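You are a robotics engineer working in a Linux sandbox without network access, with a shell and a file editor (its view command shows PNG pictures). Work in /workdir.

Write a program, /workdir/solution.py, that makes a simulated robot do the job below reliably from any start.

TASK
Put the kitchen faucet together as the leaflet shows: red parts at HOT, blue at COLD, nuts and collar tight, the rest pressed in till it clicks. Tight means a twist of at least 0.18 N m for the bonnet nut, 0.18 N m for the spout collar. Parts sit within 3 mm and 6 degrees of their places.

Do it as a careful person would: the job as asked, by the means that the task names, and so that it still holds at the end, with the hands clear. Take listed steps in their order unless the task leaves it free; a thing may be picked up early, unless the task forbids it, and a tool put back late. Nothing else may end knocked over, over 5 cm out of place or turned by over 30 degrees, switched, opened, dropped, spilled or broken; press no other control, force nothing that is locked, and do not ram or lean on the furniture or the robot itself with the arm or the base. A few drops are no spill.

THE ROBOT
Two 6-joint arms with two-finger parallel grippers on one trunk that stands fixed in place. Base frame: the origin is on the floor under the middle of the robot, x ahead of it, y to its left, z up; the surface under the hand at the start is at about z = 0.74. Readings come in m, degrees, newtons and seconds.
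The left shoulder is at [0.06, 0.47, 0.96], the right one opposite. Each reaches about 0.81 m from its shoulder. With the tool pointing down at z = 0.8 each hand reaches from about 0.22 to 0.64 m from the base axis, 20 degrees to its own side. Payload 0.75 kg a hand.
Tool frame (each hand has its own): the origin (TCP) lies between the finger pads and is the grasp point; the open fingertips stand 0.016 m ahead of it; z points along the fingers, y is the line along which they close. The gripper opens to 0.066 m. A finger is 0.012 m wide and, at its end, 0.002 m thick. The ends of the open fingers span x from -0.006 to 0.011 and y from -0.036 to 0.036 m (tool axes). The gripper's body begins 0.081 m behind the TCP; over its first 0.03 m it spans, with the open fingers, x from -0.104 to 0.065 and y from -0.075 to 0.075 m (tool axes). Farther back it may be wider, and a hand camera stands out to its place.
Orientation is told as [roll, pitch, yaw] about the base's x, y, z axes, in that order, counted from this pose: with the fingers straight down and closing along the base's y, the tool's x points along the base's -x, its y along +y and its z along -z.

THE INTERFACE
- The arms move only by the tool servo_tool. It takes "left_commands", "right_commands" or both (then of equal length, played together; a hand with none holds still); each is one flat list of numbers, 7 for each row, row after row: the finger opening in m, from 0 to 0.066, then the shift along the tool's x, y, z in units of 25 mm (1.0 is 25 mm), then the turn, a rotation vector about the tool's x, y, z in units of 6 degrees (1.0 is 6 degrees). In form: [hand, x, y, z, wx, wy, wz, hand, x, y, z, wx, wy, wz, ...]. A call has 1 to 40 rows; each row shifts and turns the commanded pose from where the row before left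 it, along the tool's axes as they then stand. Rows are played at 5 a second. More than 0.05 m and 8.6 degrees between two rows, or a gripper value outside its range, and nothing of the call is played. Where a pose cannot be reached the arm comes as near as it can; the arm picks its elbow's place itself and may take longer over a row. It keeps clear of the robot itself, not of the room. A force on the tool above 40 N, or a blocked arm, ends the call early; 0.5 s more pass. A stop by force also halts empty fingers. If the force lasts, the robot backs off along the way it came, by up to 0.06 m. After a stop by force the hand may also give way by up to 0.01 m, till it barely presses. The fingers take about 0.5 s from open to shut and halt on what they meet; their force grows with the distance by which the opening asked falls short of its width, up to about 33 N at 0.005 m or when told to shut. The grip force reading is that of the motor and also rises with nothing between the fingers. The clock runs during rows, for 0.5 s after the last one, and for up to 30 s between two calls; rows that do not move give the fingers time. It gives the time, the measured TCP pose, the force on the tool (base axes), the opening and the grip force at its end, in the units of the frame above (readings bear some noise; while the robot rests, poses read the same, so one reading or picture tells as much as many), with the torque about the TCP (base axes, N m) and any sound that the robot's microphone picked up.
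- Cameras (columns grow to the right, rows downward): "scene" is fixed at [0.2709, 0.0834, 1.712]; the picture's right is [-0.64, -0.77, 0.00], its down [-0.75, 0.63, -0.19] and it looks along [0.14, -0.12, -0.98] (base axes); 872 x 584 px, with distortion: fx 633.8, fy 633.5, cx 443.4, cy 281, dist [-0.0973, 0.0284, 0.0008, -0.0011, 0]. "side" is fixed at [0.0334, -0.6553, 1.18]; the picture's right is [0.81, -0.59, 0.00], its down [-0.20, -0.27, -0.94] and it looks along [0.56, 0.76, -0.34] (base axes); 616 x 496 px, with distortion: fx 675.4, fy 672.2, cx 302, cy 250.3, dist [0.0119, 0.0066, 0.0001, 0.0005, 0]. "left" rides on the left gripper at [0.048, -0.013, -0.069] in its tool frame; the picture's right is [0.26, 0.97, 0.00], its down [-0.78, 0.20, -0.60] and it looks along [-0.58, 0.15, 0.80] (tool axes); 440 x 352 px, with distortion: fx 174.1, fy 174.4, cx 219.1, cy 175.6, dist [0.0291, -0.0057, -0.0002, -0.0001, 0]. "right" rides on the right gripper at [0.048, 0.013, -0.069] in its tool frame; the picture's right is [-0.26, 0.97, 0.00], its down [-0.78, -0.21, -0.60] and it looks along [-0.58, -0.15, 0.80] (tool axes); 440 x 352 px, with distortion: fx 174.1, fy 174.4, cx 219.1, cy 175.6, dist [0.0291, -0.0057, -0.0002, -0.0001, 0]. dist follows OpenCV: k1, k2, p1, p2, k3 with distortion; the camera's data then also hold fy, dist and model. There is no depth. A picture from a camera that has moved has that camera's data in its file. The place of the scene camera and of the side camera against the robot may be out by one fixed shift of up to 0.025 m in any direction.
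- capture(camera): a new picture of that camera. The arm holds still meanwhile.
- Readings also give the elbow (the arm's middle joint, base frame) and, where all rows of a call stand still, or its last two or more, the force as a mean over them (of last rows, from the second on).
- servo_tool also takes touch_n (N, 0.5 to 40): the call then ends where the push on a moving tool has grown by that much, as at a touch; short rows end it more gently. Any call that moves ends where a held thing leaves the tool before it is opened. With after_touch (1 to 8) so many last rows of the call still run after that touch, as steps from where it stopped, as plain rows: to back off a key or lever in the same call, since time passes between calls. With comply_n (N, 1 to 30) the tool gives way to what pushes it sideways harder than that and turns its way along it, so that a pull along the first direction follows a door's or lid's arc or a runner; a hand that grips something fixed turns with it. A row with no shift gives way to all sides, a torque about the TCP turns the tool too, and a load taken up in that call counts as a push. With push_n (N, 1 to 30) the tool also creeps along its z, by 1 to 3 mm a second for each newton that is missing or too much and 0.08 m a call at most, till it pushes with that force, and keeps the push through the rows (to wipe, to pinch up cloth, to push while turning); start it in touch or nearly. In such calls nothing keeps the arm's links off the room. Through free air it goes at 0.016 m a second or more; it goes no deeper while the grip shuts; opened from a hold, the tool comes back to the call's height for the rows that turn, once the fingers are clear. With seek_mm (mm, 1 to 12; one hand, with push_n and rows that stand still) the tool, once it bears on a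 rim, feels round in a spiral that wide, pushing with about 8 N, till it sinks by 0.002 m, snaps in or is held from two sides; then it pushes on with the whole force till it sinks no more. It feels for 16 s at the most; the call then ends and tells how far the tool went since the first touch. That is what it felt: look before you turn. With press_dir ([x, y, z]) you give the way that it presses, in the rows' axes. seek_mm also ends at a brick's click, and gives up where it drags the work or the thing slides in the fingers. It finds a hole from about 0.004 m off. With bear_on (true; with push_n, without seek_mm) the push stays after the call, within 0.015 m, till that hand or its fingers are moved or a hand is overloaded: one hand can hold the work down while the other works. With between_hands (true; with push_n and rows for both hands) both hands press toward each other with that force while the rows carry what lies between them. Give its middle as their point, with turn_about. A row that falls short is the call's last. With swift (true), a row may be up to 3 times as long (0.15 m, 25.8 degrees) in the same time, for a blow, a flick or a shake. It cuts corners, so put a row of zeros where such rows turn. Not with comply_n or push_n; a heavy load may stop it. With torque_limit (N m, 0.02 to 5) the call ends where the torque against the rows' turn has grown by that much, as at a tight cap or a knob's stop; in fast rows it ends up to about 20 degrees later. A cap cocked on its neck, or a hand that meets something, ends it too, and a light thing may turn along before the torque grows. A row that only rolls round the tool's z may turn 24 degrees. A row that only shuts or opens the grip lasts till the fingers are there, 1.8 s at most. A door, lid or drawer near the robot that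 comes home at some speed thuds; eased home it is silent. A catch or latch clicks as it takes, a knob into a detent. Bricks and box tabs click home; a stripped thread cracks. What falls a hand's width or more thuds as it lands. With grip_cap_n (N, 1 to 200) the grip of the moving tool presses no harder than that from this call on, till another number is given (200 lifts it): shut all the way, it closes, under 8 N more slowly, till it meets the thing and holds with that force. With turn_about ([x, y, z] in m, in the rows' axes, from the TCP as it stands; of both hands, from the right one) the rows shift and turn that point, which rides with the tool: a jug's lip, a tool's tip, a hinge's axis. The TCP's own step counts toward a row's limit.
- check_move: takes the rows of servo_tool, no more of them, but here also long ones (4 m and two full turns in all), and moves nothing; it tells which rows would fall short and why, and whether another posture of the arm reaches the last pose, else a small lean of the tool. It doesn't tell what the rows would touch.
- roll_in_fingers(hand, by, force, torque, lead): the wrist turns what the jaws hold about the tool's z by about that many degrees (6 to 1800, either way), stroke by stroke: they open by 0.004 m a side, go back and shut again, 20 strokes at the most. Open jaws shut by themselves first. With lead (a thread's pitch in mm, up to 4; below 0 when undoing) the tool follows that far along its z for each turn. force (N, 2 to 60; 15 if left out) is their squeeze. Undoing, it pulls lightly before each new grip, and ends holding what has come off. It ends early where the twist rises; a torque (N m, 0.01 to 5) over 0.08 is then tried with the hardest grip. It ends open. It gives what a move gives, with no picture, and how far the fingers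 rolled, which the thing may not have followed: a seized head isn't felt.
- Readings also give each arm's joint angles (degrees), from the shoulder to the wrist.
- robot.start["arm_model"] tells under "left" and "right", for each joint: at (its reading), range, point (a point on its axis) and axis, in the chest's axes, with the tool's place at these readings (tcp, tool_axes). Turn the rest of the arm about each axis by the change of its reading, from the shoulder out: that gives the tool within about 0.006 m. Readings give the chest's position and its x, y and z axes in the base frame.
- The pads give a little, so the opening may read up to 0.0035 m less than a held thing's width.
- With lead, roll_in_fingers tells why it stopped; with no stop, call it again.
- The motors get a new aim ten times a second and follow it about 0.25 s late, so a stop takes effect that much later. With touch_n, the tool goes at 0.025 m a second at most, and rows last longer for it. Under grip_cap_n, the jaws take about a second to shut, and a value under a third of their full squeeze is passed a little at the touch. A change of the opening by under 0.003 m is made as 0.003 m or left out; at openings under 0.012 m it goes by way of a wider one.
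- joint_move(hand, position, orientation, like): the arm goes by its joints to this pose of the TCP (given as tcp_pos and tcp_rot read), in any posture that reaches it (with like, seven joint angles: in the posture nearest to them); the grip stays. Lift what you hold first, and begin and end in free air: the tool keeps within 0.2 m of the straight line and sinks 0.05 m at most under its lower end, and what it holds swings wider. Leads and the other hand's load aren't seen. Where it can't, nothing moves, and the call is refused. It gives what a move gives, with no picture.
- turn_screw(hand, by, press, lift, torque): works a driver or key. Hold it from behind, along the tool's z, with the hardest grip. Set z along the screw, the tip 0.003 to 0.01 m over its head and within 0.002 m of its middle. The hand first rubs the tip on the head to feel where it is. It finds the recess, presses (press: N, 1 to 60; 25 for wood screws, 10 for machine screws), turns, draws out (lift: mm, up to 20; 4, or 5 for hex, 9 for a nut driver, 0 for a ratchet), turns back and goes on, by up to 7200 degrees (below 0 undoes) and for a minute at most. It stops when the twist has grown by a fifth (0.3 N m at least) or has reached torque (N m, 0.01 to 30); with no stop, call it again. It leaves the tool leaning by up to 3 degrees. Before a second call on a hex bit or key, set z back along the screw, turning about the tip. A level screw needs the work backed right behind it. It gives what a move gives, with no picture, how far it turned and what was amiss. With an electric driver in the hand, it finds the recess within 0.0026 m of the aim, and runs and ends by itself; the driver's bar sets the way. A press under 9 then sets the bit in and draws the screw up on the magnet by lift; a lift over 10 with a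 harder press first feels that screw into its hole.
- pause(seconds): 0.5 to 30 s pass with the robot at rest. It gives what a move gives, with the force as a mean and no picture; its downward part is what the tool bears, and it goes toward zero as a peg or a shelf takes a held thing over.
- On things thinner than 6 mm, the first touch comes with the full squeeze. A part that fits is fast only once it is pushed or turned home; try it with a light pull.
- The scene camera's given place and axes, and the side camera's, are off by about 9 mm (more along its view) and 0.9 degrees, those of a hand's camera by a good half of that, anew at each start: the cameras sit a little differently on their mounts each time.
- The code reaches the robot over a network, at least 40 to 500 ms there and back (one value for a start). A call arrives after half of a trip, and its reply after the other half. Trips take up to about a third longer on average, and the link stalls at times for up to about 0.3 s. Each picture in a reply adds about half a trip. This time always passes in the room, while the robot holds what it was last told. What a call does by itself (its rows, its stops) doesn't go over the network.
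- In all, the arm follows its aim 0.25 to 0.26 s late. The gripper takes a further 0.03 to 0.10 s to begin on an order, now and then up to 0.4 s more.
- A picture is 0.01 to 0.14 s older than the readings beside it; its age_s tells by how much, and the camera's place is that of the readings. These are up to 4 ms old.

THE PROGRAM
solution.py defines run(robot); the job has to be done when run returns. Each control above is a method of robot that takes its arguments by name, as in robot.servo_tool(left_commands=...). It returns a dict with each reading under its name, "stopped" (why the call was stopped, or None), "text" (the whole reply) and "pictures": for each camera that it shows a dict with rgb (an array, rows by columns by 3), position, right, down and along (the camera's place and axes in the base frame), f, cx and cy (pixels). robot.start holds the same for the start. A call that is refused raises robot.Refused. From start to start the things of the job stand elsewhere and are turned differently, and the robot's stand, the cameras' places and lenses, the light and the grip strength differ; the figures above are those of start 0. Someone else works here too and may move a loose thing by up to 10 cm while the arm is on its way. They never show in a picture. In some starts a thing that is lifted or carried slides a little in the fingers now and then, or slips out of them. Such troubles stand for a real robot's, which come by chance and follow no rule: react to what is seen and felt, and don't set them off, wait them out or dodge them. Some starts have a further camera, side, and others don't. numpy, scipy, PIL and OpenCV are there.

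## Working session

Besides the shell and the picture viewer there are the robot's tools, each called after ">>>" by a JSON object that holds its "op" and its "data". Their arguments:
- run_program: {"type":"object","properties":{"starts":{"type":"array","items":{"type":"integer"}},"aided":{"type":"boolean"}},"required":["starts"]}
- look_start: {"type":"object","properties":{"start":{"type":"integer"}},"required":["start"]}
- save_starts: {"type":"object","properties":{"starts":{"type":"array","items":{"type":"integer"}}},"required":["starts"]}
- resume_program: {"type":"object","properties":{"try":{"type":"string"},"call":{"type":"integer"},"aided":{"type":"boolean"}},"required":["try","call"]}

Start 0 reads:
time: 0.0
left_tcp_pos: [0.3344, 0.1133, 1.0131]
left_tcp_rot: [1.0, 0.8, -0.2]
left_force: [-0.3, 0.8, -0.3]
left_wrist_torque: [0.01, 0.01, 0.0]
left_width: 0.066
left_gripper_force: 0.1
left_joint angles: [52.4, 19.2, 0.0, 73.0, 0.1, 89.2, 52.1]
left_elbow: [0.1541, 0.347, 1.224]
right_tcp_pos: [0.3117, -0.1672, 1.0843]
right_tcp_rot: [-0.9, 0.8, 0.3]
right_force: [-0.2, -0.9, 0.3]
right_wrist_torque: [0.0, -0.04, -0.01]
right_width: 0.066
right_gripper_force: 0.0
right_joint angles: [50.3, 7.9, 0.0, 75.4, 0.1, 97.9, 50.0]
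right_elbow: [0.1241, -0.3929, 1.249]
chest position: [-0.0001, -0.0, 0.96]
chest axes: [[1.0, 0.0, 0.0], [0.0, 1.0, 0.0], [0.0, 0.0, 1.0]]
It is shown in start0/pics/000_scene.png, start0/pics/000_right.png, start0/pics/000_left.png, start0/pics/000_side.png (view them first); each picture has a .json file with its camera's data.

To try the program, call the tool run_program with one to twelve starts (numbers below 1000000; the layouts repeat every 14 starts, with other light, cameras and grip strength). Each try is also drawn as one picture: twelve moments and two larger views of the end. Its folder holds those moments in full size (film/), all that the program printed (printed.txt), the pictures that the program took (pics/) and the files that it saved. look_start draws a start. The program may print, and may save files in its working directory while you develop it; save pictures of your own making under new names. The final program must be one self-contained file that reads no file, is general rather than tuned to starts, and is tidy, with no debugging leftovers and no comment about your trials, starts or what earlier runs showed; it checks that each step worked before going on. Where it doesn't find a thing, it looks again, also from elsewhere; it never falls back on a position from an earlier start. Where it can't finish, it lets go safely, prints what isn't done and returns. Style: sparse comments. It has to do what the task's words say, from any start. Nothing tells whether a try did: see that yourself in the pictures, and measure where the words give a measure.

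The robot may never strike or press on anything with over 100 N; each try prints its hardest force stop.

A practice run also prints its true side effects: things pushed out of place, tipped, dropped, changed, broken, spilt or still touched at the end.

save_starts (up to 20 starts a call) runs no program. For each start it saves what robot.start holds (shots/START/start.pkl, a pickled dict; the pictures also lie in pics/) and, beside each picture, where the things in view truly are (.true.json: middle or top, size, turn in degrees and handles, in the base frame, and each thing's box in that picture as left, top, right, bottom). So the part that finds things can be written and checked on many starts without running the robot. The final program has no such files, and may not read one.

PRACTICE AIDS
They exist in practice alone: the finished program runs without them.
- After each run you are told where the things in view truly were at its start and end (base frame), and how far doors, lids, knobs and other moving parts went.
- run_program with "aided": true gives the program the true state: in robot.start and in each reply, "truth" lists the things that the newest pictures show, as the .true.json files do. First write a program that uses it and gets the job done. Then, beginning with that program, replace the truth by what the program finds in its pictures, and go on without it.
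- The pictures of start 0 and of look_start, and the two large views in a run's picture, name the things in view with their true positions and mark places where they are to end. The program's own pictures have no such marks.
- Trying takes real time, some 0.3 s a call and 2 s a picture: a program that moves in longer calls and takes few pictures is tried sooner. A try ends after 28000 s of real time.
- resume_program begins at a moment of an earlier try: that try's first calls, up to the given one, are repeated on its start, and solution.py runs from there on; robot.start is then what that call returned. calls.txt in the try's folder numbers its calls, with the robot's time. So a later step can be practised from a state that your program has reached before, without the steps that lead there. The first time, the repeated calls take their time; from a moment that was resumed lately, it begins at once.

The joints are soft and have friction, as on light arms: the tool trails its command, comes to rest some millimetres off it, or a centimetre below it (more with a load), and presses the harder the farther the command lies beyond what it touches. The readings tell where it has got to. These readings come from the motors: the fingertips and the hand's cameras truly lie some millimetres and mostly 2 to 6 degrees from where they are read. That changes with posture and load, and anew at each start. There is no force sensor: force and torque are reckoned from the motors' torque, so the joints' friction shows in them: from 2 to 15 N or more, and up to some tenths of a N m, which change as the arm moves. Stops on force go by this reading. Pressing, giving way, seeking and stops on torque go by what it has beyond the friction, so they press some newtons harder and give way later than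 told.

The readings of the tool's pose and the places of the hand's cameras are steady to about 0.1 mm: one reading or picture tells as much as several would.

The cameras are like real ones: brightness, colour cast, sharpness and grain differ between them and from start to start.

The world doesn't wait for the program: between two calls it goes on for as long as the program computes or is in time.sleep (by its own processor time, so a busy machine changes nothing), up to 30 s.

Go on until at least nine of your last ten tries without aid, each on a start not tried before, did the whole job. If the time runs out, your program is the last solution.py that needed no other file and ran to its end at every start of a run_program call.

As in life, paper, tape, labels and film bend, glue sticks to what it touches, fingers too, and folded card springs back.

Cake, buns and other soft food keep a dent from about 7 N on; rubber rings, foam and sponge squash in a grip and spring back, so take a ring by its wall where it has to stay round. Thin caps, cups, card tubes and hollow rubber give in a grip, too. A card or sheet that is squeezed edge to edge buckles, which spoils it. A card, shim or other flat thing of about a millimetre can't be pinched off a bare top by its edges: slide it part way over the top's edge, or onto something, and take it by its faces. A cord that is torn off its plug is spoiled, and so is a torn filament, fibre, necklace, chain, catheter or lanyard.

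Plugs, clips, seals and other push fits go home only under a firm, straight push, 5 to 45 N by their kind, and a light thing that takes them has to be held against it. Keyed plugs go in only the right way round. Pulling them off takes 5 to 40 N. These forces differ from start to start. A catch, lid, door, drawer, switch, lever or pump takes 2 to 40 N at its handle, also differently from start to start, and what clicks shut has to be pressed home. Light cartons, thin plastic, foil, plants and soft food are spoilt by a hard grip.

```bash
cd /workdir; ls -laR . | head -50; for f in start0/pics/*.json; do echo $f; cat $f; echo; done; nproc; free -g; python3 -V; pip list 2>/dev/null
```

```text
.:
total 16
drwxr-xr-x  4 agent agent 4096 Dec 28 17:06 .
drwxr-xr-x 22 root  root  4096 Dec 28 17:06 ..
drwxr-xr-x  2 agent agent 4096 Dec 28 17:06 pics
drwxr-xr-x  3 agent agent 4096 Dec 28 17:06 start0

./pics:
total 8
drwxr-xr-x 2 agent agent 4096 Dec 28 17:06 .
drwxr-xr-x 4 agent agent 4096 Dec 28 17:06 ..

./start0:
total 12
drwxr-xr-x 3 agent agent 4096 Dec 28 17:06 .
drwxr-xr-x 4 agent agent 4096 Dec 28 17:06 ..
drwxr-xr-x 2 agent agent 4096 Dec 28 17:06 pics

./start0/pics:
total 1632
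drwxr-xr-x 2 agent agent   4096 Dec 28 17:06 .
drwxr-xr-x 3 agent agent   4096 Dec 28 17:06 ..
-rw-r--r-- 1 agent agent    276 Jan  1  1970 000_left.json
-rw-r--r-- 1 agent agent 231442 Jan  1  1970 000_left.png
-rw-r--r-- 1 agent agent    279 Jan  1  1970 000_right.json
-rw-r--r-- 1 agent agent 245799 Jan  1  1970 000_right.png
-rw-r--r-- 1 agent agent    276 Jan  1  1970 000_scene.json
-rw-r--r-- 1 agent agent 712246 Jan  1  1970 000_scene.png
-rw-r--r-- 1 agent agent    272 Jan  1  1970 000_side.json
-rw-r--r-- 1 agent agent 449848 Jan  1  1970 000_side.png
start0/pics/000_left.json
{"position": [0.2874, 0.0994, 1.0818], "right": [-0.252, 0.9675, 0.0206], "down": [0.7851, 0.1919, 0.589], "along": [0.5659, 0.1646, -0.8079], "f": 174.1, "cx": 219.1, "cy": 175.6, "fy": 174.4, "dist": [0.0291, -0.0057, -0.0002, -0.0001, 0], "model": "radial", "age_s": 0.091}
start0/pics/000_right.json
{"position": [0.2645, -0.153, 1.1535], "right": [0.251, 0.9678, -0.0193], "down": [0.7852, -0.1919, 0.5887], "along": [0.5661, -0.1629, -0.8081], "f": 174.1, "cx": 219.1, "cy": 175.6, "fy": 174.4, "dist": [0.0291, -0.0057, -0.0002, -0.0001, 0], "model": "radial", "age_s": 0.087}
start0/pics/000_scene.json
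{"position": [0.2709, 0.0834, 1.712], "right": [-0.6425, -0.7663, 0.0], "down": [-0.7525, 0.6309, -0.1892], "along": [0.145, -0.1215, -0.9819], "f": 633.8, "cx": 443.4, "cy": 281.0, "fy": 633.5, "dist": [-0.0973, 0.0284, 0.0008, -0.0011, 0], "model": "radial", "age_s": 0.089}
start0/pics/000_side.json
{"position": [0.0334, -0.6553, 1.18], "right": [0.8079, -0.5893, 0.0], "down": [-0.198, -0.2714, -0.9419], "along": [0.5551, 0.7609, -0.336], "f": 675.4, "cx": 302.0, "cy": 250.3, "fy": 672.2, "dist": [0.0119, 0.0066, 0.0001, 0.0005, 0], "model": "radial", "age_s": 0.084}
2
               total        used        free      shared  buff/cache   available
Mem:               3           0           3           0           0           3
Swap:              0           0           0
Python 3.13.15
```

View /workdir/start0/pics/000_scene.png

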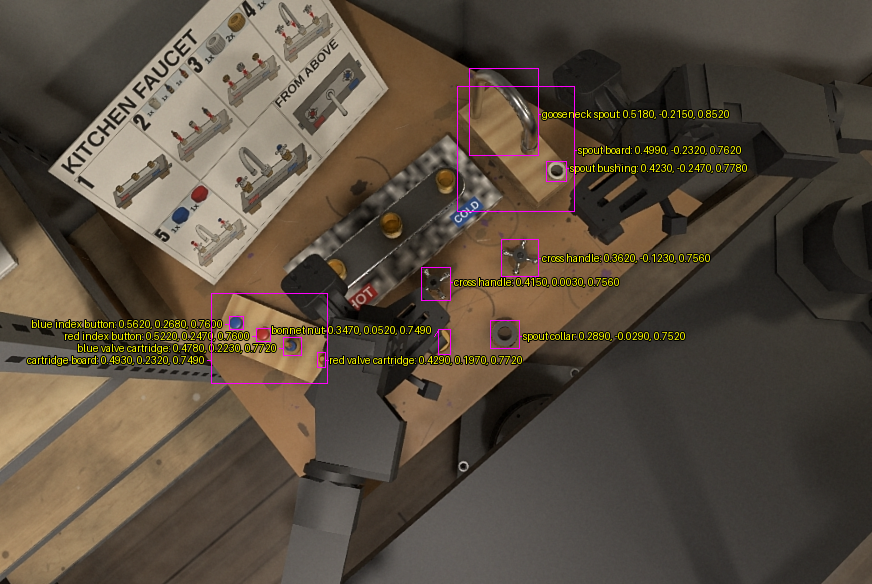

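View /workdir/start0/pics/000_right.png

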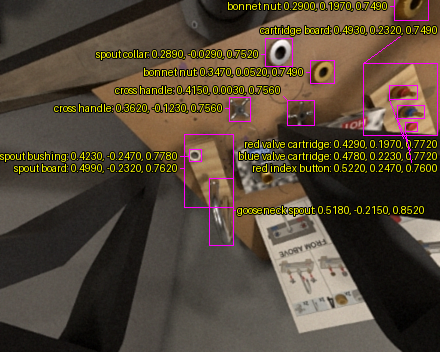

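View /workdir/start0/pics/000_left.png

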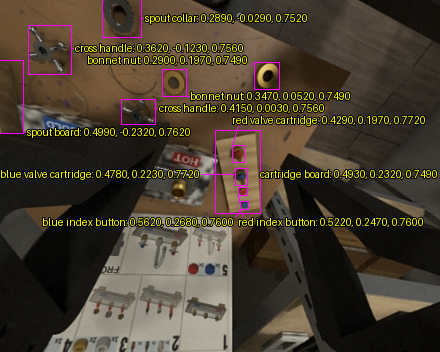

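View /workdir/start0/pics/000_side.png

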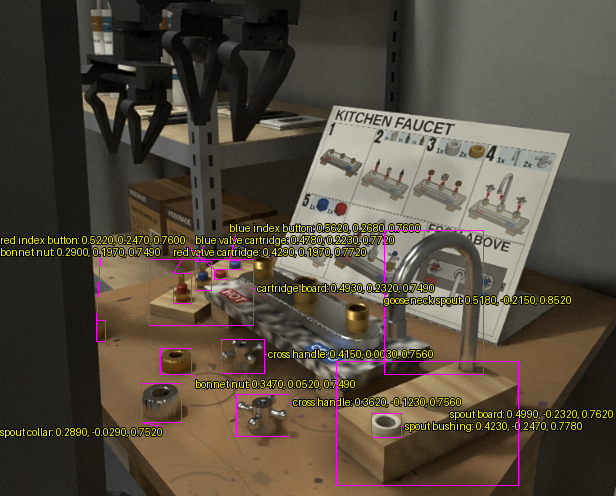

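>>> {"op": "save_starts", "data": {"starts": [0,1,2,3,4,5,6,7,8,9,10,11,12,13]}}

```text
shots/0: start.pkl, pics/000_scene.true.json, pics/000_right.true.json, pics/000_left.true.json, pics/000_side.true.json
shots/1: start.pkl, pics/000_scene.true.json, pics/000_right.true.json, pics/000_left.true.json, pics/000_side.true.json
shots/2: start.pkl, pics/000_scene.true.json, pics/000_right.true.json, pics/000_left.true.json, pics/000_side.true.json
shots/3: start.pkl, pics/000_scene.true.json, pics/000_right.true.json, pics/000_left.true.json, pics/000_side.true.json
shots/4: start.pkl, pics/000_scene.true.json, pics/000_right.true.json, pics/000_left.true.json, pics/000_side.true.json
shots/5: start.pkl, pics/000_scene.true.json, pics/000_right.true.json, pics/000_left.true.json, pics/000_side.true.json
shots/6: start.pkl, pics/000_scene.true.json, pics/000_right.true.json, pics/000_left.true.json, pics/000_side.true.json
shots/7: start.pkl, pics/000_scene.true.json, pics/000_right.true.json, pics/000_left.true.json, pics/000_side.true.json
shots/8: start.pkl, pics/000_scene.true.json, pics/000_right.true.json, pics/000_left.true.json, pics/000_side.true.json
shots/9: start.pkl, pics/000_scene.true.json, pics/000_right.true.json, pics/000_left.true.json, pics/000_side.true.json
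shots/10: start.pkl, pics/000_scene.true.json, pics/000_right.true.json, pics/000_left.true.json, pics/000_side.true.json
shots/11: start.pkl, pics/000_scene.true.json, pics/000_right.true.json, pics/000_left.true.json, pics/000_side.true.json
shots/12: start.pkl, pics/000_scene.true.json, pics/000_right.true.json, pics/000_left.true.json, pics/000_side.true.json
shots/13: start.pkl, pics/000_scene.true.json, pics/000_right.true.json, pics/000_left.true.json, pics/000_side.true.json
```

```bash
cd /workdir; python3 -c "
import numpy, scipy, cv2, PIL
print(numpy.__version__, scipy.__version__, cv2.__version__, PIL.__version__)
import importlib
for m in ['matplotlib','torch','sklearn','skimage','numba','mujoco']:
    try: importlib.import_module(m); print(m,'ok')
    except Exception as e: print(m,e)
"; which gcc g++ cc; lscpu | head -30
```

```text
2.3.5 1.16.1 4.12.0 12.3.0
matplotlib No module named 'matplotlib'
torch No module named 'torch'
sklearn No module named 'sklearn'
skimage No module named 'skimage'
numba No module named 'numba'
mujoco okwhich: no gcc in (/usr/local/sbin:/usr/local/bin:/usr/sbin:/usr/bin:/sbin:/bin)
which: no g++ in (/usr/local/sbin:/usr/local/bin:/usr/sbin:/usr/bin:/sbin:/bin)
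which: no cc in (/usr/local/sbin:/usr/local/bin:/usr/sbin:/usr/bin:/sbin:/bin)
bash: lscpu: command not found
```

```bash
cd /workdir; mkdir -p v; python3 -c "
import cv2, numpy as np,os
ims=[cv2.imread(f'shots/{i}/pics/000_scene.png') for i in range(14)]
print([i.shape for i in ims])
for k in range(4):
    c=np.zeros((1200,1800,3),np.uint8)
    for j in range(4):
        i=k*4+j
        if i<14:
            im=ims[i][:600,:900]; c[(j//2)*600:(j//2)*600+im.shape[0],(j%2)*900:(j%2)*900+im.shape[1]]=im
    cv2.imwrite(f'v/m{k}.png',c)
im=cv2.imread('shots/0/pics/000_side.png')[90:350,270:580]
cv2.imwrite('v/a.png',cv2.resize(im,None,fx=4,fy=4,interpolation=cv2.INTER_CUBIC))
im=ims[0]
M=cv2.getRotationMatrix2D((220,120),-40,3.5); M[:,2]+=(700-220,500-120)
cv2.imwrite('v/b.png',cv2.warpAffine(im,M,(1400,1000),flags=cv2.INTER_CUBIC))
"
```

```text
[(584, 872, 3), (584, 872, 3), (584, 872, 3), (584, 872, 3), (584, 872, 3), (584, 872, 3), (584, 872, 3), (584, 872, 3), (584, 872, 3), (584, 872, 3), (584, 872, 3), (584, 872, 3), (584, 872, 3), (584, 872, 3)]
```

View /workdir/v/b.png

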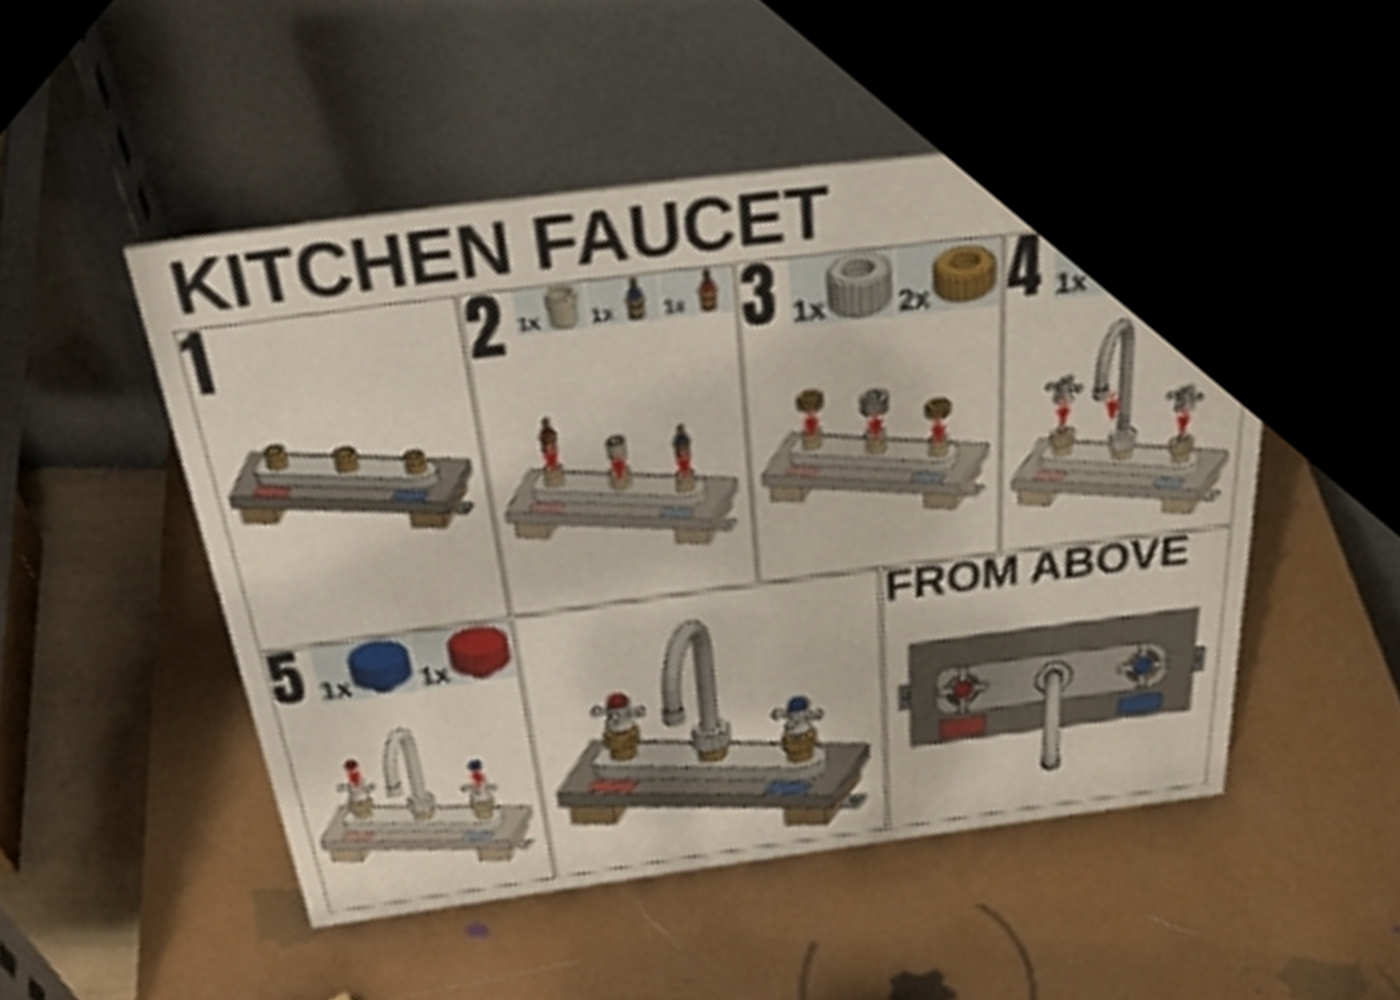

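View /workdir/v/m0.png

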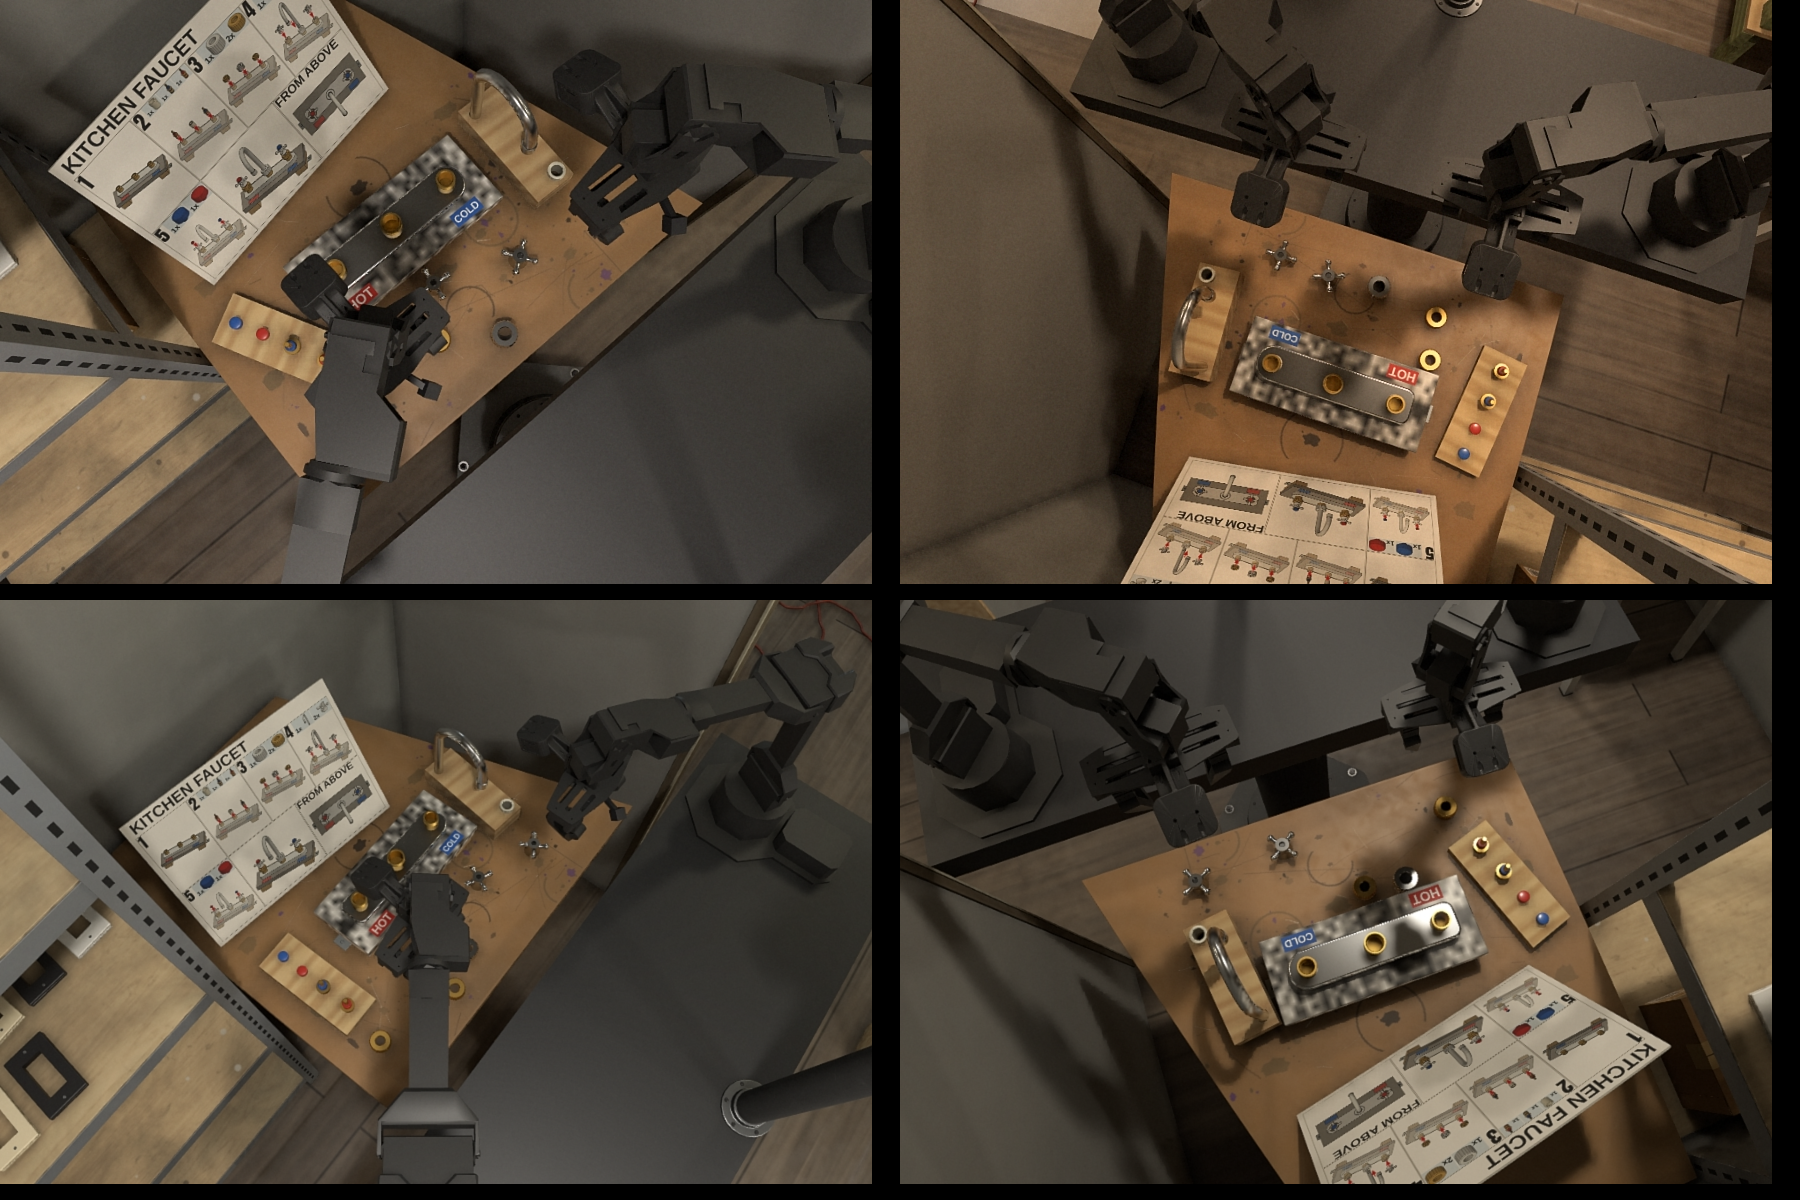

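View /workdir/v/m1.png

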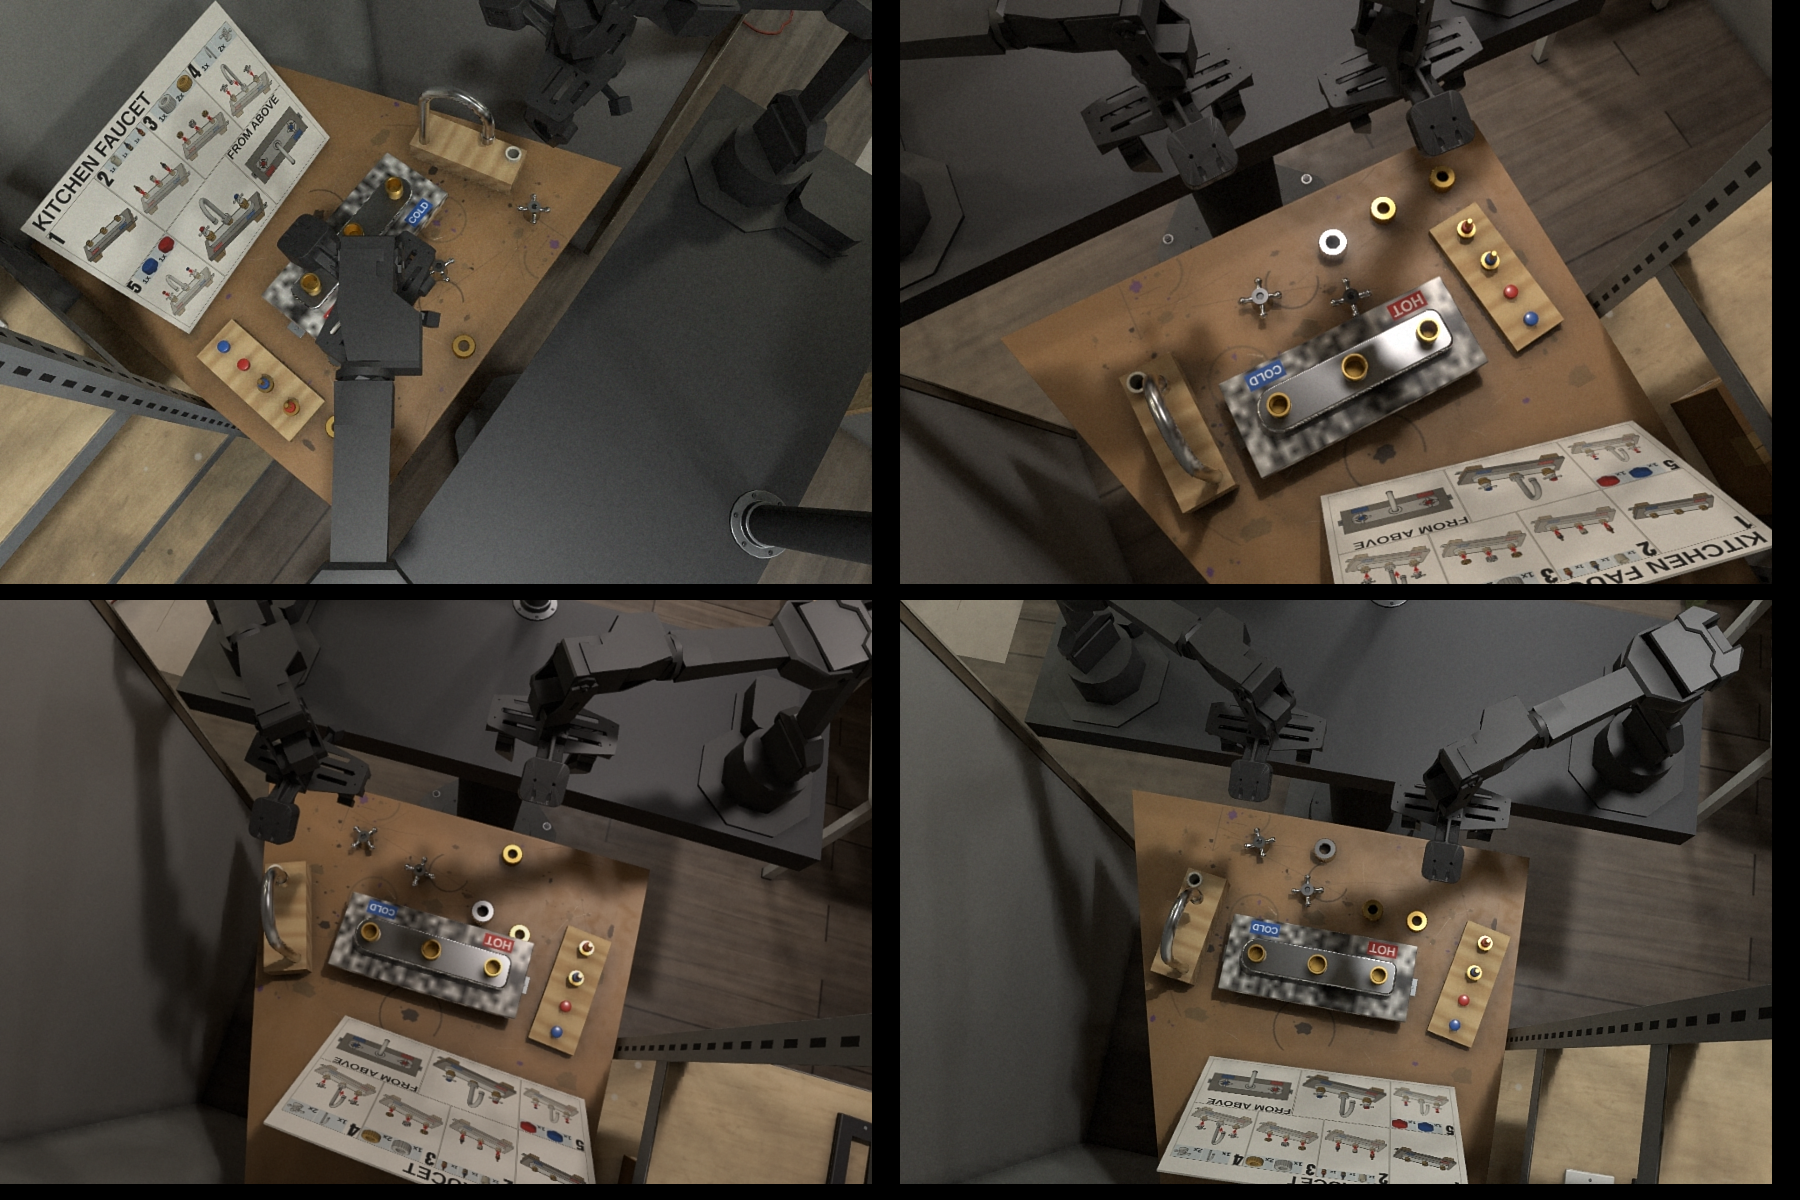

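View /workdir/v/m2.png

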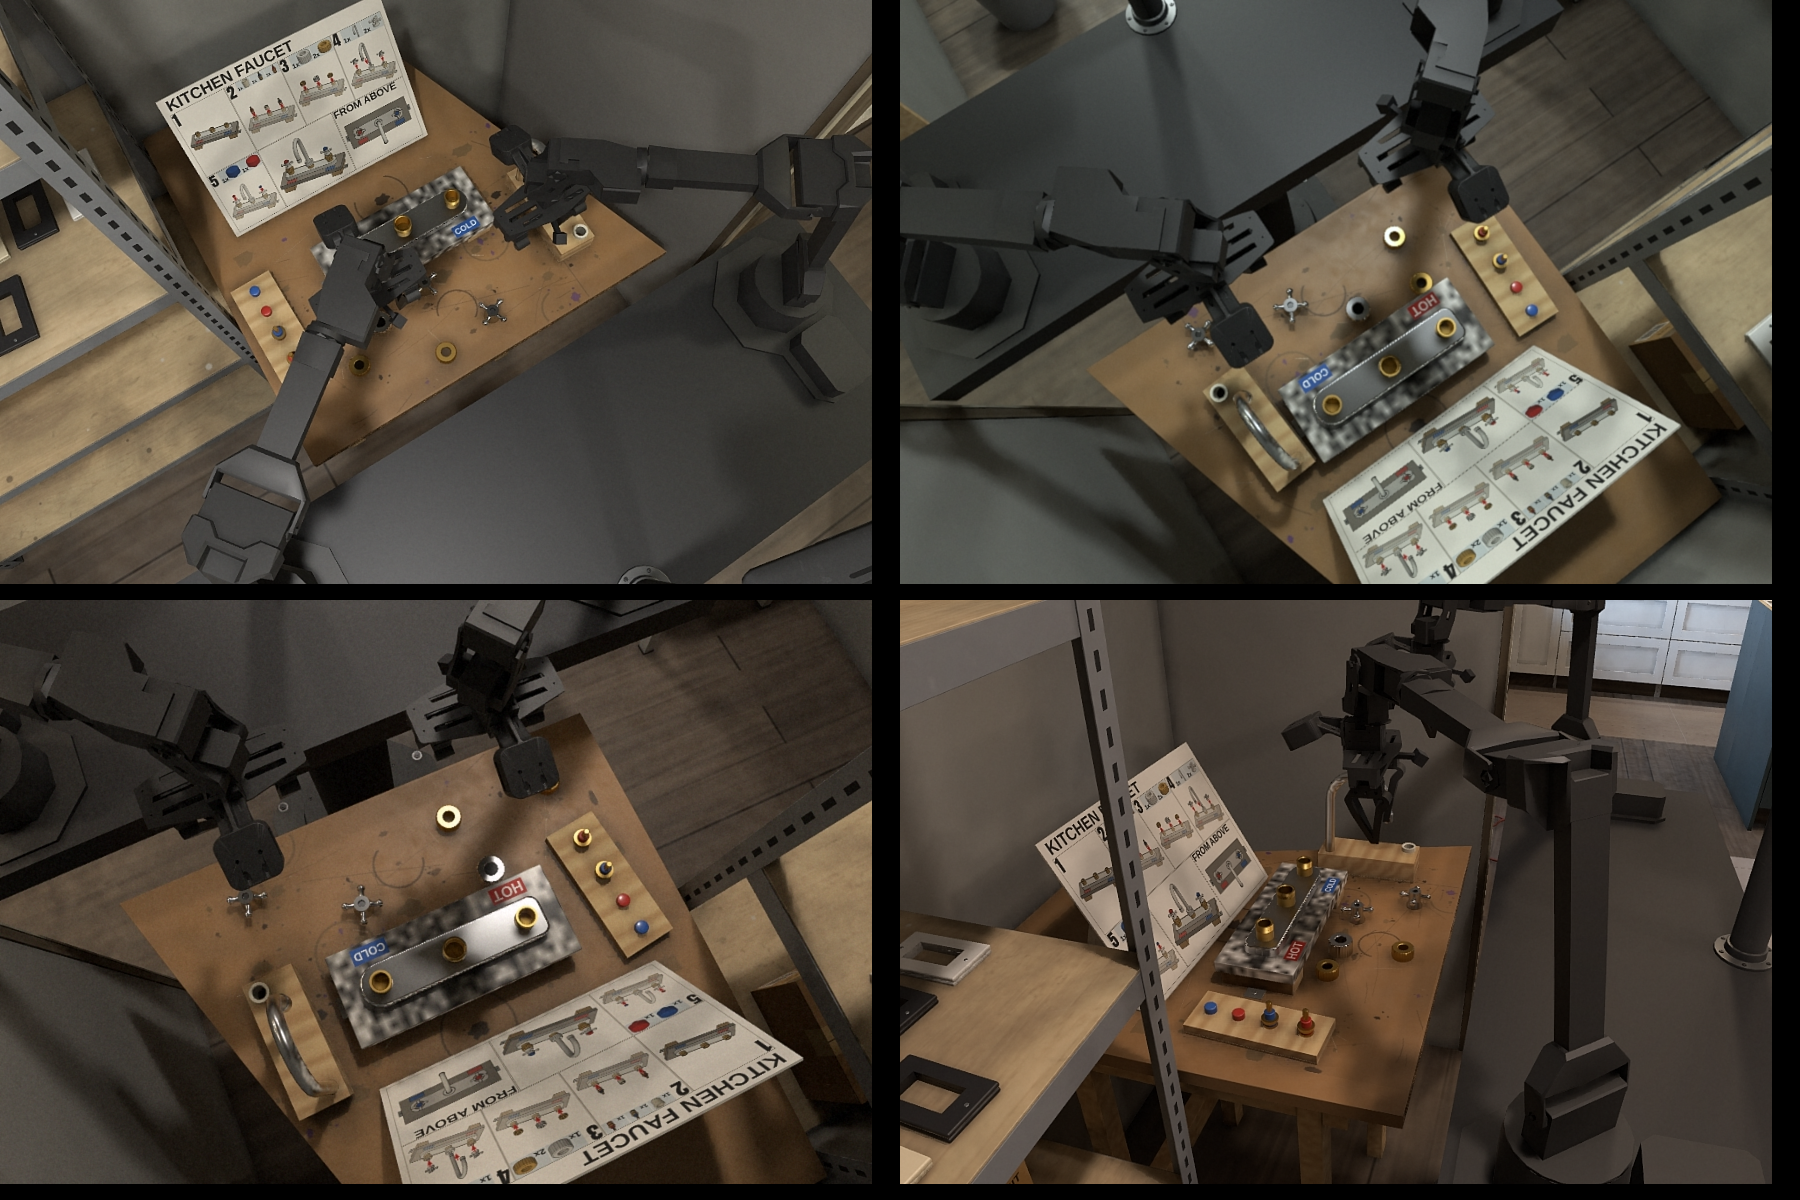

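```bash
cd /workdir; python3 -c "
import json,glob,pickle,numpy as np
for i in range(14):
    T={}
    for f in glob.glob(f'shots/{i}/pics/*.true.json'):
        for t in json.load(open(f))['things']:
            T[(t['name'],tuple(t['centre']))]=t
    d=pickle.load(open(f'shots/{i}/start.pkl','rb'))
    print('==',i,list(d['pictures']),d['chest position'],d['pictures']['scene']['position'],d['pictures']['scene']['f'],d['left_tcp_pos'],d['right_tcp_pos'],d['arm_model']['left']['point'][1])
    print('  ','; '.join(f\"{k[0].replace('valve ','').replace('index ','')} {k[1][0]:.3f},{k[1][1]:.3f},{k[1][2]:.3f} y{t['yaw']:.0f}\" for k,t in sorted(T.items())))
"
```

```text
== 0 ['scene', 'right', 'left', 'side'] [-0.0001, -0.0, 0.96] [0.2709 0.0834 1.712 ] 633.8 [0.3344, 0.1133, 1.0131] [0.3117, -0.1672, 1.0843] [0.06, 0.47, 0.0]
   blue button 0.562,0.268,0.760 y-62; blue cartridge 0.478,0.223,0.772 y-62; bonnet nut 0.290,0.197,0.749 y-89; bonnet nut 0.347,0.052,0.749 y-88; cartridge board 0.493,0.232,0.749 y-62; cross handle 0.362,-0.123,0.756 y-56; cross handle 0.415,0.003,0.756 y-98; gooseneck spout 0.518,-0.215,0.852 y-91; red button 0.522,0.247,0.760 y-62; red cartridge 0.429,0.197,0.772 y-62; spout board 0.499,-0.232,0.762 y-91; spout bushing 0.423,-0.247,0.778 y-91; spout collar 0.289,-0.029,0.752 y-75
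== 1 ['scene', 'right', 'left', 'side'] [-0.0, 0.0001, 0.96] [0.4965 0.0326 1.7207] 550.0 [0.2641, 0.1207, 1.0707] [0.2666, -0.1113, 1.0692] [0.06, 0.47, 0.0]
   blue button 0.554,0.239,0.760 y-98; blue cartridge 0.460,0.252,0.772 y-98; bonnet nut 0.350,0.131,0.749 y-80; bonnet nut 0.423,0.142,0.749 y-104; cartridge board 0.477,0.250,0.749 y-98; cross handle 0.332,-0.157,0.756 y-89; cross handle 0.340,-0.067,0.756 y-70; gooseneck spout 0.498,-0.221,0.852 y-86; red button 0.510,0.245,0.760 y-98; red cartridge 0.406,0.260,0.772 y-98; spout board 0.480,-0.240,0.762 y-86; spout bushing 0.406,-0.261,0.778 y-86; spout collar 0.331,0.022,0.752 y-85
== 2 ['scene', 'right', 'left', 'side'] [-0.0002, 0.0, 0.9599] [0.1066 0.3765 2.0131] 731.6 [0.3205, 0.1489, 1.0136] [0.2591, -0.1297, 1.0993] [0.06, 0.47, 0.0]
   blue button 0.569,0.252,0.760 y-89; blue cartridge 0.475,0.250,0.772 y-89; bonnet nut 0.293,0.108,0.749 y-53; bonnet nut 0.338,0.261,0.749 y-81; cartridge board 0.492,0.251,0.749 y-89; cross handle 0.343,-0.204,0.756 y-58; cross handle 0.384,-0.084,0.756 y-116; gooseneck spout 0.524,-0.207,0.852 y-97; red button 0.524,0.251,0.760 y-89; red cartridge 0.420,0.249,0.772 y-89; spout board 0.504,-0.223,0.762 y-97; spout bushing 0.426,-0.229,0.778 y-97; spout collar 0.319,0.038,0.752 y-105
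== 3 ['scene', 'right', 'left', 'side'] [-0.0, -0.0, 0.96] [ 0.6351 -0.0915  1.7213] 619.6 [0.3196, 0.153, 1.0142] [0.3121, -0.1663, 1.0777] [0.06, 0.47, 0.0]
   blue button 0.552,0.266,0.760 y-72; blue cartridge 0.462,0.237,0.772 y-72; bonnet nut 0.325,0.196,0.749 y-73; bonnet nut 0.409,0.023,0.749 y-86; cartridge board 0.478,0.242,0.749 y-72; cross handle 0.304,-0.079,0.756 y-53; cross handle 0.314,-0.226,0.756 y-61; gooseneck spout 0.493,-0.195,0.852 y-82; red button 0.509,0.252,0.760 y-72; red cartridge 0.410,0.219,0.772 y-72; spout board 0.477,-0.215,0.762 y-82; spout bushing 0.404,-0.241,0.778 y-82; spout collar 0.419,0.088,0.752 y-67
== 4 ['scene', 'right', 'left', 'side'] [0.0002, 0.0001, 0.96] [0.1949 0.2052 1.6964] 600.5 [0.3362, 0.1079, 1.0135] [0.3023, -0.1836, 1.1215] [0.06, 0.47, 0.0]
   blue button 0.576,0.257,0.760 y-92; blue cartridge 0.482,0.261,0.772 y-92; bonnet nut 0.275,0.026,0.749 y-88; bonnet nut 0.355,0.243,0.749 y-87; cartridge board 0.499,0.260,0.749 y-92; cross handle 0.319,-0.234,0.756 y-56; cross handle 0.384,-0.053,0.756 y-113; gooseneck spout 0.485,-0.231,0.852 y-77; red button 0.532,0.259,0.760 y-92; red cartridge 0.427,0.263,0.772 y-92; spout board 0.471,-0.253,0.762 y-77; spout bushing 0.400,-0.285,0.778 y-77; spout collar 0.421,0.155,0.752 y-89
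== 5 ['scene', 'right', 'left', 'side'] [0.0001, -0.0, 0.96] [ 0.6551 -0.0785  1.7151] 727.2 [0.3244, 0.1407, 1.0355] [0.2774, -0.0786, 1.0557] [0.06, 0.47, 0.0]
   blue button 0.548,0.246,0.760 y-84; blue cartridge 0.453,0.236,0.772 y-84; bonnet nut 0.309,0.246,0.749 y-77; bonnet nut 0.314,0.146,0.749 y-72; cartridge board 0.471,0.238,0.749 y-84; cross handle 0.358,-0.063,0.756 y-107; cross handle 0.413,0.045,0.756 y-101; gooseneck spout 0.490,-0.213,0.852 y-88; red button 0.503,0.241,0.760 y-84; red cartridge 0.399,0.230,0.772 y-84; spout board 0.473,-0.231,0.762 y-88; spout bushing 0.397,-0.251,0.778 y-88; spout collar 0.331,0.059,0.752 y-89
== 6 ['scene', 'right', 'left', 'side'] [-0.0, 0.0001, 0.96] [0.6443 0.064  1.7315] 563.6 [0.2774, 0.0847, 1.062] [0.3733, -0.1872, 1.0142] [0.06, 0.47, 0.0]
   blue button 0.574,0.234,0.760 y-96; blue cartridge 0.479,0.244,0.772 y-96; bonnet nut 0.290,0.086,0.749 y-59; bonnet nut 0.431,0.135,0.749 y-101; cartridge board 0.496,0.242,0.749 y-96; cross handle 0.338,-0.180,0.756 y-34; cross handle 0.371,-0.064,0.756 y-94; gooseneck spout 0.527,-0.236,0.852 y-69; red button 0.529,0.238,0.760 y-96; red cartridge 0.424,0.249,0.772 y-96; spout board 0.516,-0.259,0.762 y-69; spout bushing 0.451,-0.301,0.778 y-69; spout collar 0.410,0.062,0.752 y-65
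== 7 ['scene', 'right', 'left', 'side'] [-0.0001, 0.0001, 0.9598] [0.6455 0.0598 2.0544] 731.6 [0.3162, 0.1597, 1.0466] [0.2681, -0.1079, 1.0794] [0.06, 0.47, 0.0]
   blue button 0.563,0.245,0.760 y-102; blue cartridge 0.470,0.264,0.772 y-102; bonnet nut 0.390,0.073,0.749 y-67; bonnet nut 0.396,0.153,0.749 y-125; cartridge board 0.487,0.260,0.749 y-102; cross handle 0.307,-0.146,0.756 y-65; cross handle 0.378,-0.045,0.756 y-78; gooseneck spout 0.497,-0.218,0.852 y-97; red button 0.519,0.254,0.760 y-102; red cartridge 0.416,0.275,0.772 y-102; spout board 0.477,-0.234,0.762 y-97; spout bushing 0.399,-0.240,0.778 y-97; spout collar 0.297,-0.029,0.752 y-119
== 8 ['scene', 'right', 'left', 'side'] [-0.0001, 0.0, 0.9601] [0.0092 0.2059 2.0351] 731.6 [0.3267, 0.135, 1.0354] [0.3246, -0.139, 1.0143] [0.06, 0.47, 0.0]
   blue button 0.565,0.283,0.760 y-89; blue cartridge 0.470,0.281,0.772 y-89; bonnet nut 0.290,0.046,0.749 y-72; bonnet nut 0.349,0.188,0.749 y-97; cartridge board 0.487,0.281,0.749 y-89; cross handle 0.307,-0.061,0.756 y-65; cross handle 0.416,0.013,0.756 y-73; gooseneck spout 0.441,-0.243,0.852 y-92; red button 0.520,0.282,0.760 y-89; red cartridge 0.415,0.280,0.772 y-89; spout board 0.422,-0.260,0.762 y-92; spout bushing 0.345,-0.274,0.778 y-92; spout collar 0.395,0.119,0.752 y-66
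== 9 ['scene', 'right', 'left', 'side'] [-0.0001, -0.0, 0.9601] [ 0.5098 -0.0904  1.7089] 583.6 [0.3285, 0.1324, 1.0356] [0.3257, -0.1365, 1.0382] [0.06, 0.47, 0.0]
   blue button 0.565,0.251,0.760 y-92; blue cartridge 0.470,0.255,0.772 y-92; bonnet nut 0.337,0.136,0.749 y-77; bonnet nut 0.427,0.128,0.749 y-73; cartridge board 0.488,0.254,0.749 y-92; cross handle 0.300,-0.219,0.756 y-69; cross handle 0.342,-0.071,0.756 y-118; gooseneck spout 0.491,-0.194,0.852 y-85; red button 0.520,0.252,0.760 y-92; red cartridge 0.416,0.257,0.772 y-92; spout board 0.474,-0.213,0.762 y-85; spout bushing 0.400,-0.236,0.778 y-85; spout collar 0.405,0.016,0.752 y-69
== 10 ['scene', 'right', 'left', 'side'] [-0.0001, 0.0, 0.96] [ 0.6245 -0.0815  1.6919] 680.4 [0.3384, 0.102, 1.013] [0.3211, -0.1474, 1.0408] [0.06, 0.47, 0.0]
   blue button 0.580,0.256,0.760 y-83; blue cartridge 0.486,0.244,0.772 y-83; bonnet nut 0.320,0.078,0.749 y-104; bonnet nut 0.326,0.236,0.749 y-86; cartridge board 0.503,0.246,0.749 y-83; cross handle 0.316,-0.230,0.756 y-106; cross handle 0.392,-0.086,0.756 y-108; faucet leaflet 0.726,0.048,0.873 y-90; gooseneck spout 0.546,-0.217,0.852 y-88; red button 0.536,0.250,0.760 y-83; red cartridge 0.432,0.237,0.772 y-83; spout board 0.529,-0.236,0.762 y-88; spout bushing 0.453,-0.255,0.778 y-88; spout collar 0.418,0.100,0.752 y-91
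== 11 ['scene', 'right', 'left', 'side'] [-0.0001, 0.0, 0.96] [0.1592 0.971  1.4896] 731.6 [0.3223, 0.147, 1.0567] [0.3058, -0.1789, 1.0837] [0.06, 0.47, 0.0]
   blue button 0.550,0.233,0.760 y-93; blue cartridge 0.455,0.238,0.772 y-93; bonnet nut 0.307,0.006,0.749 y-70; bonnet nut 0.414,0.085,0.749 y-97; cartridge board 0.473,0.237,0.749 y-93; cross handle 0.316,-0.150,0.756 y-89; cross handle 0.407,-0.078,0.756 y-75; gooseneck spout 0.446,-0.241,0.852 y-88; red button 0.505,0.235,0.760 y-93; red cartridge 0.400,0.240,0.772 y-93; spout board 0.428,-0.259,0.762 y-88; spout bushing 0.353,-0.278,0.778 y-88; spout collar 0.410,0.020,0.752 y-56
== 12 ['scene', 'right', 'left', 'side'] [-0.0, -0.0, 0.9601] [ 0.5842 -0.187   1.6792] 580.9 [0.3403, 0.0929, 1.0131] [0.2588, -0.1294, 1.0976] [0.06, 0.47, 0.0]
   blue button 0.556,0.226,0.760 y-94; blue cartridge 0.461,0.233,0.772 y-94; bonnet nut 0.308,0.009,0.749 y-58; bonnet nut 0.408,0.130,0.749 y-92; cartridge board 0.478,0.232,0.749 y-94; cross handle 0.332,-0.085,0.756 y-102; cross handle 0.358,-0.189,0.756 y-73; faucet leaflet 0.727,0.092,0.873 y-85; gooseneck spout 0.529,-0.200,0.852 y-85; red button 0.511,0.229,0.760 y-94; red cartridge 0.406,0.237,0.772 y-94; spout board 0.512,-0.219,0.762 y-85; spout bushing 0.438,-0.242,0.778 y-85; spout collar 0.409,-0.024,0.752 y-101
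== 13 ['scene', 'right', 'left', 'side'] [-0.0001, -0.0001, 0.96] [0.5305 0.0814 1.7922] 581.1 [0.3295, 0.1281, 1.0135] [0.3124, -0.1666, 1.0967] [0.06, 0.47, 0.0]
   blue button 0.501,0.278,0.760 y-91; blue cartridge 0.406,0.280,0.772 y-91; bonnet nut 0.394,0.170,0.749 y-111; bonnet nut 0.417,0.021,0.749 y-85; cartridge board 0.424,0.280,0.749 y-91; cross handle 0.371,-0.169,0.756 y-102; cross handle 0.396,-0.088,0.756 y-85; gooseneck spout 0.540,-0.224,0.852 y-79; red button 0.456,0.279,0.760 y-91; red cartridge 0.351,0.281,0.772 y-91; spout board 0.525,-0.246,0.762 y-79; spout bushing 0.453,-0.275,0.778 y-79; spout collar 0.332,0.036,0.752 y-81
```

```bash
cd /workdir; python3 -c "
import cv2, numpy as np,os
c=np.zeros((496*2,616*3,3),np.uint8)
for j,i in enumerate([1,2,3,4,5,6]):
    im=cv2.imread(f'shots/{i}/pics/000_side.png'); c[(j//3)*496:(j//3+1)*496,(j%3)*616:(j%3+1)*616]=im
cv2.imwrite('v/a.png',c)
im=cv2.imread('shots/0/pics/000_side.png')[220:490,120:530]
cv2.imwrite('v/b.png',cv2.resize(im,None,fx=4,fy=4,interpolation=cv2.INTER_CUBIC))
"
```

```text
(no output)
```

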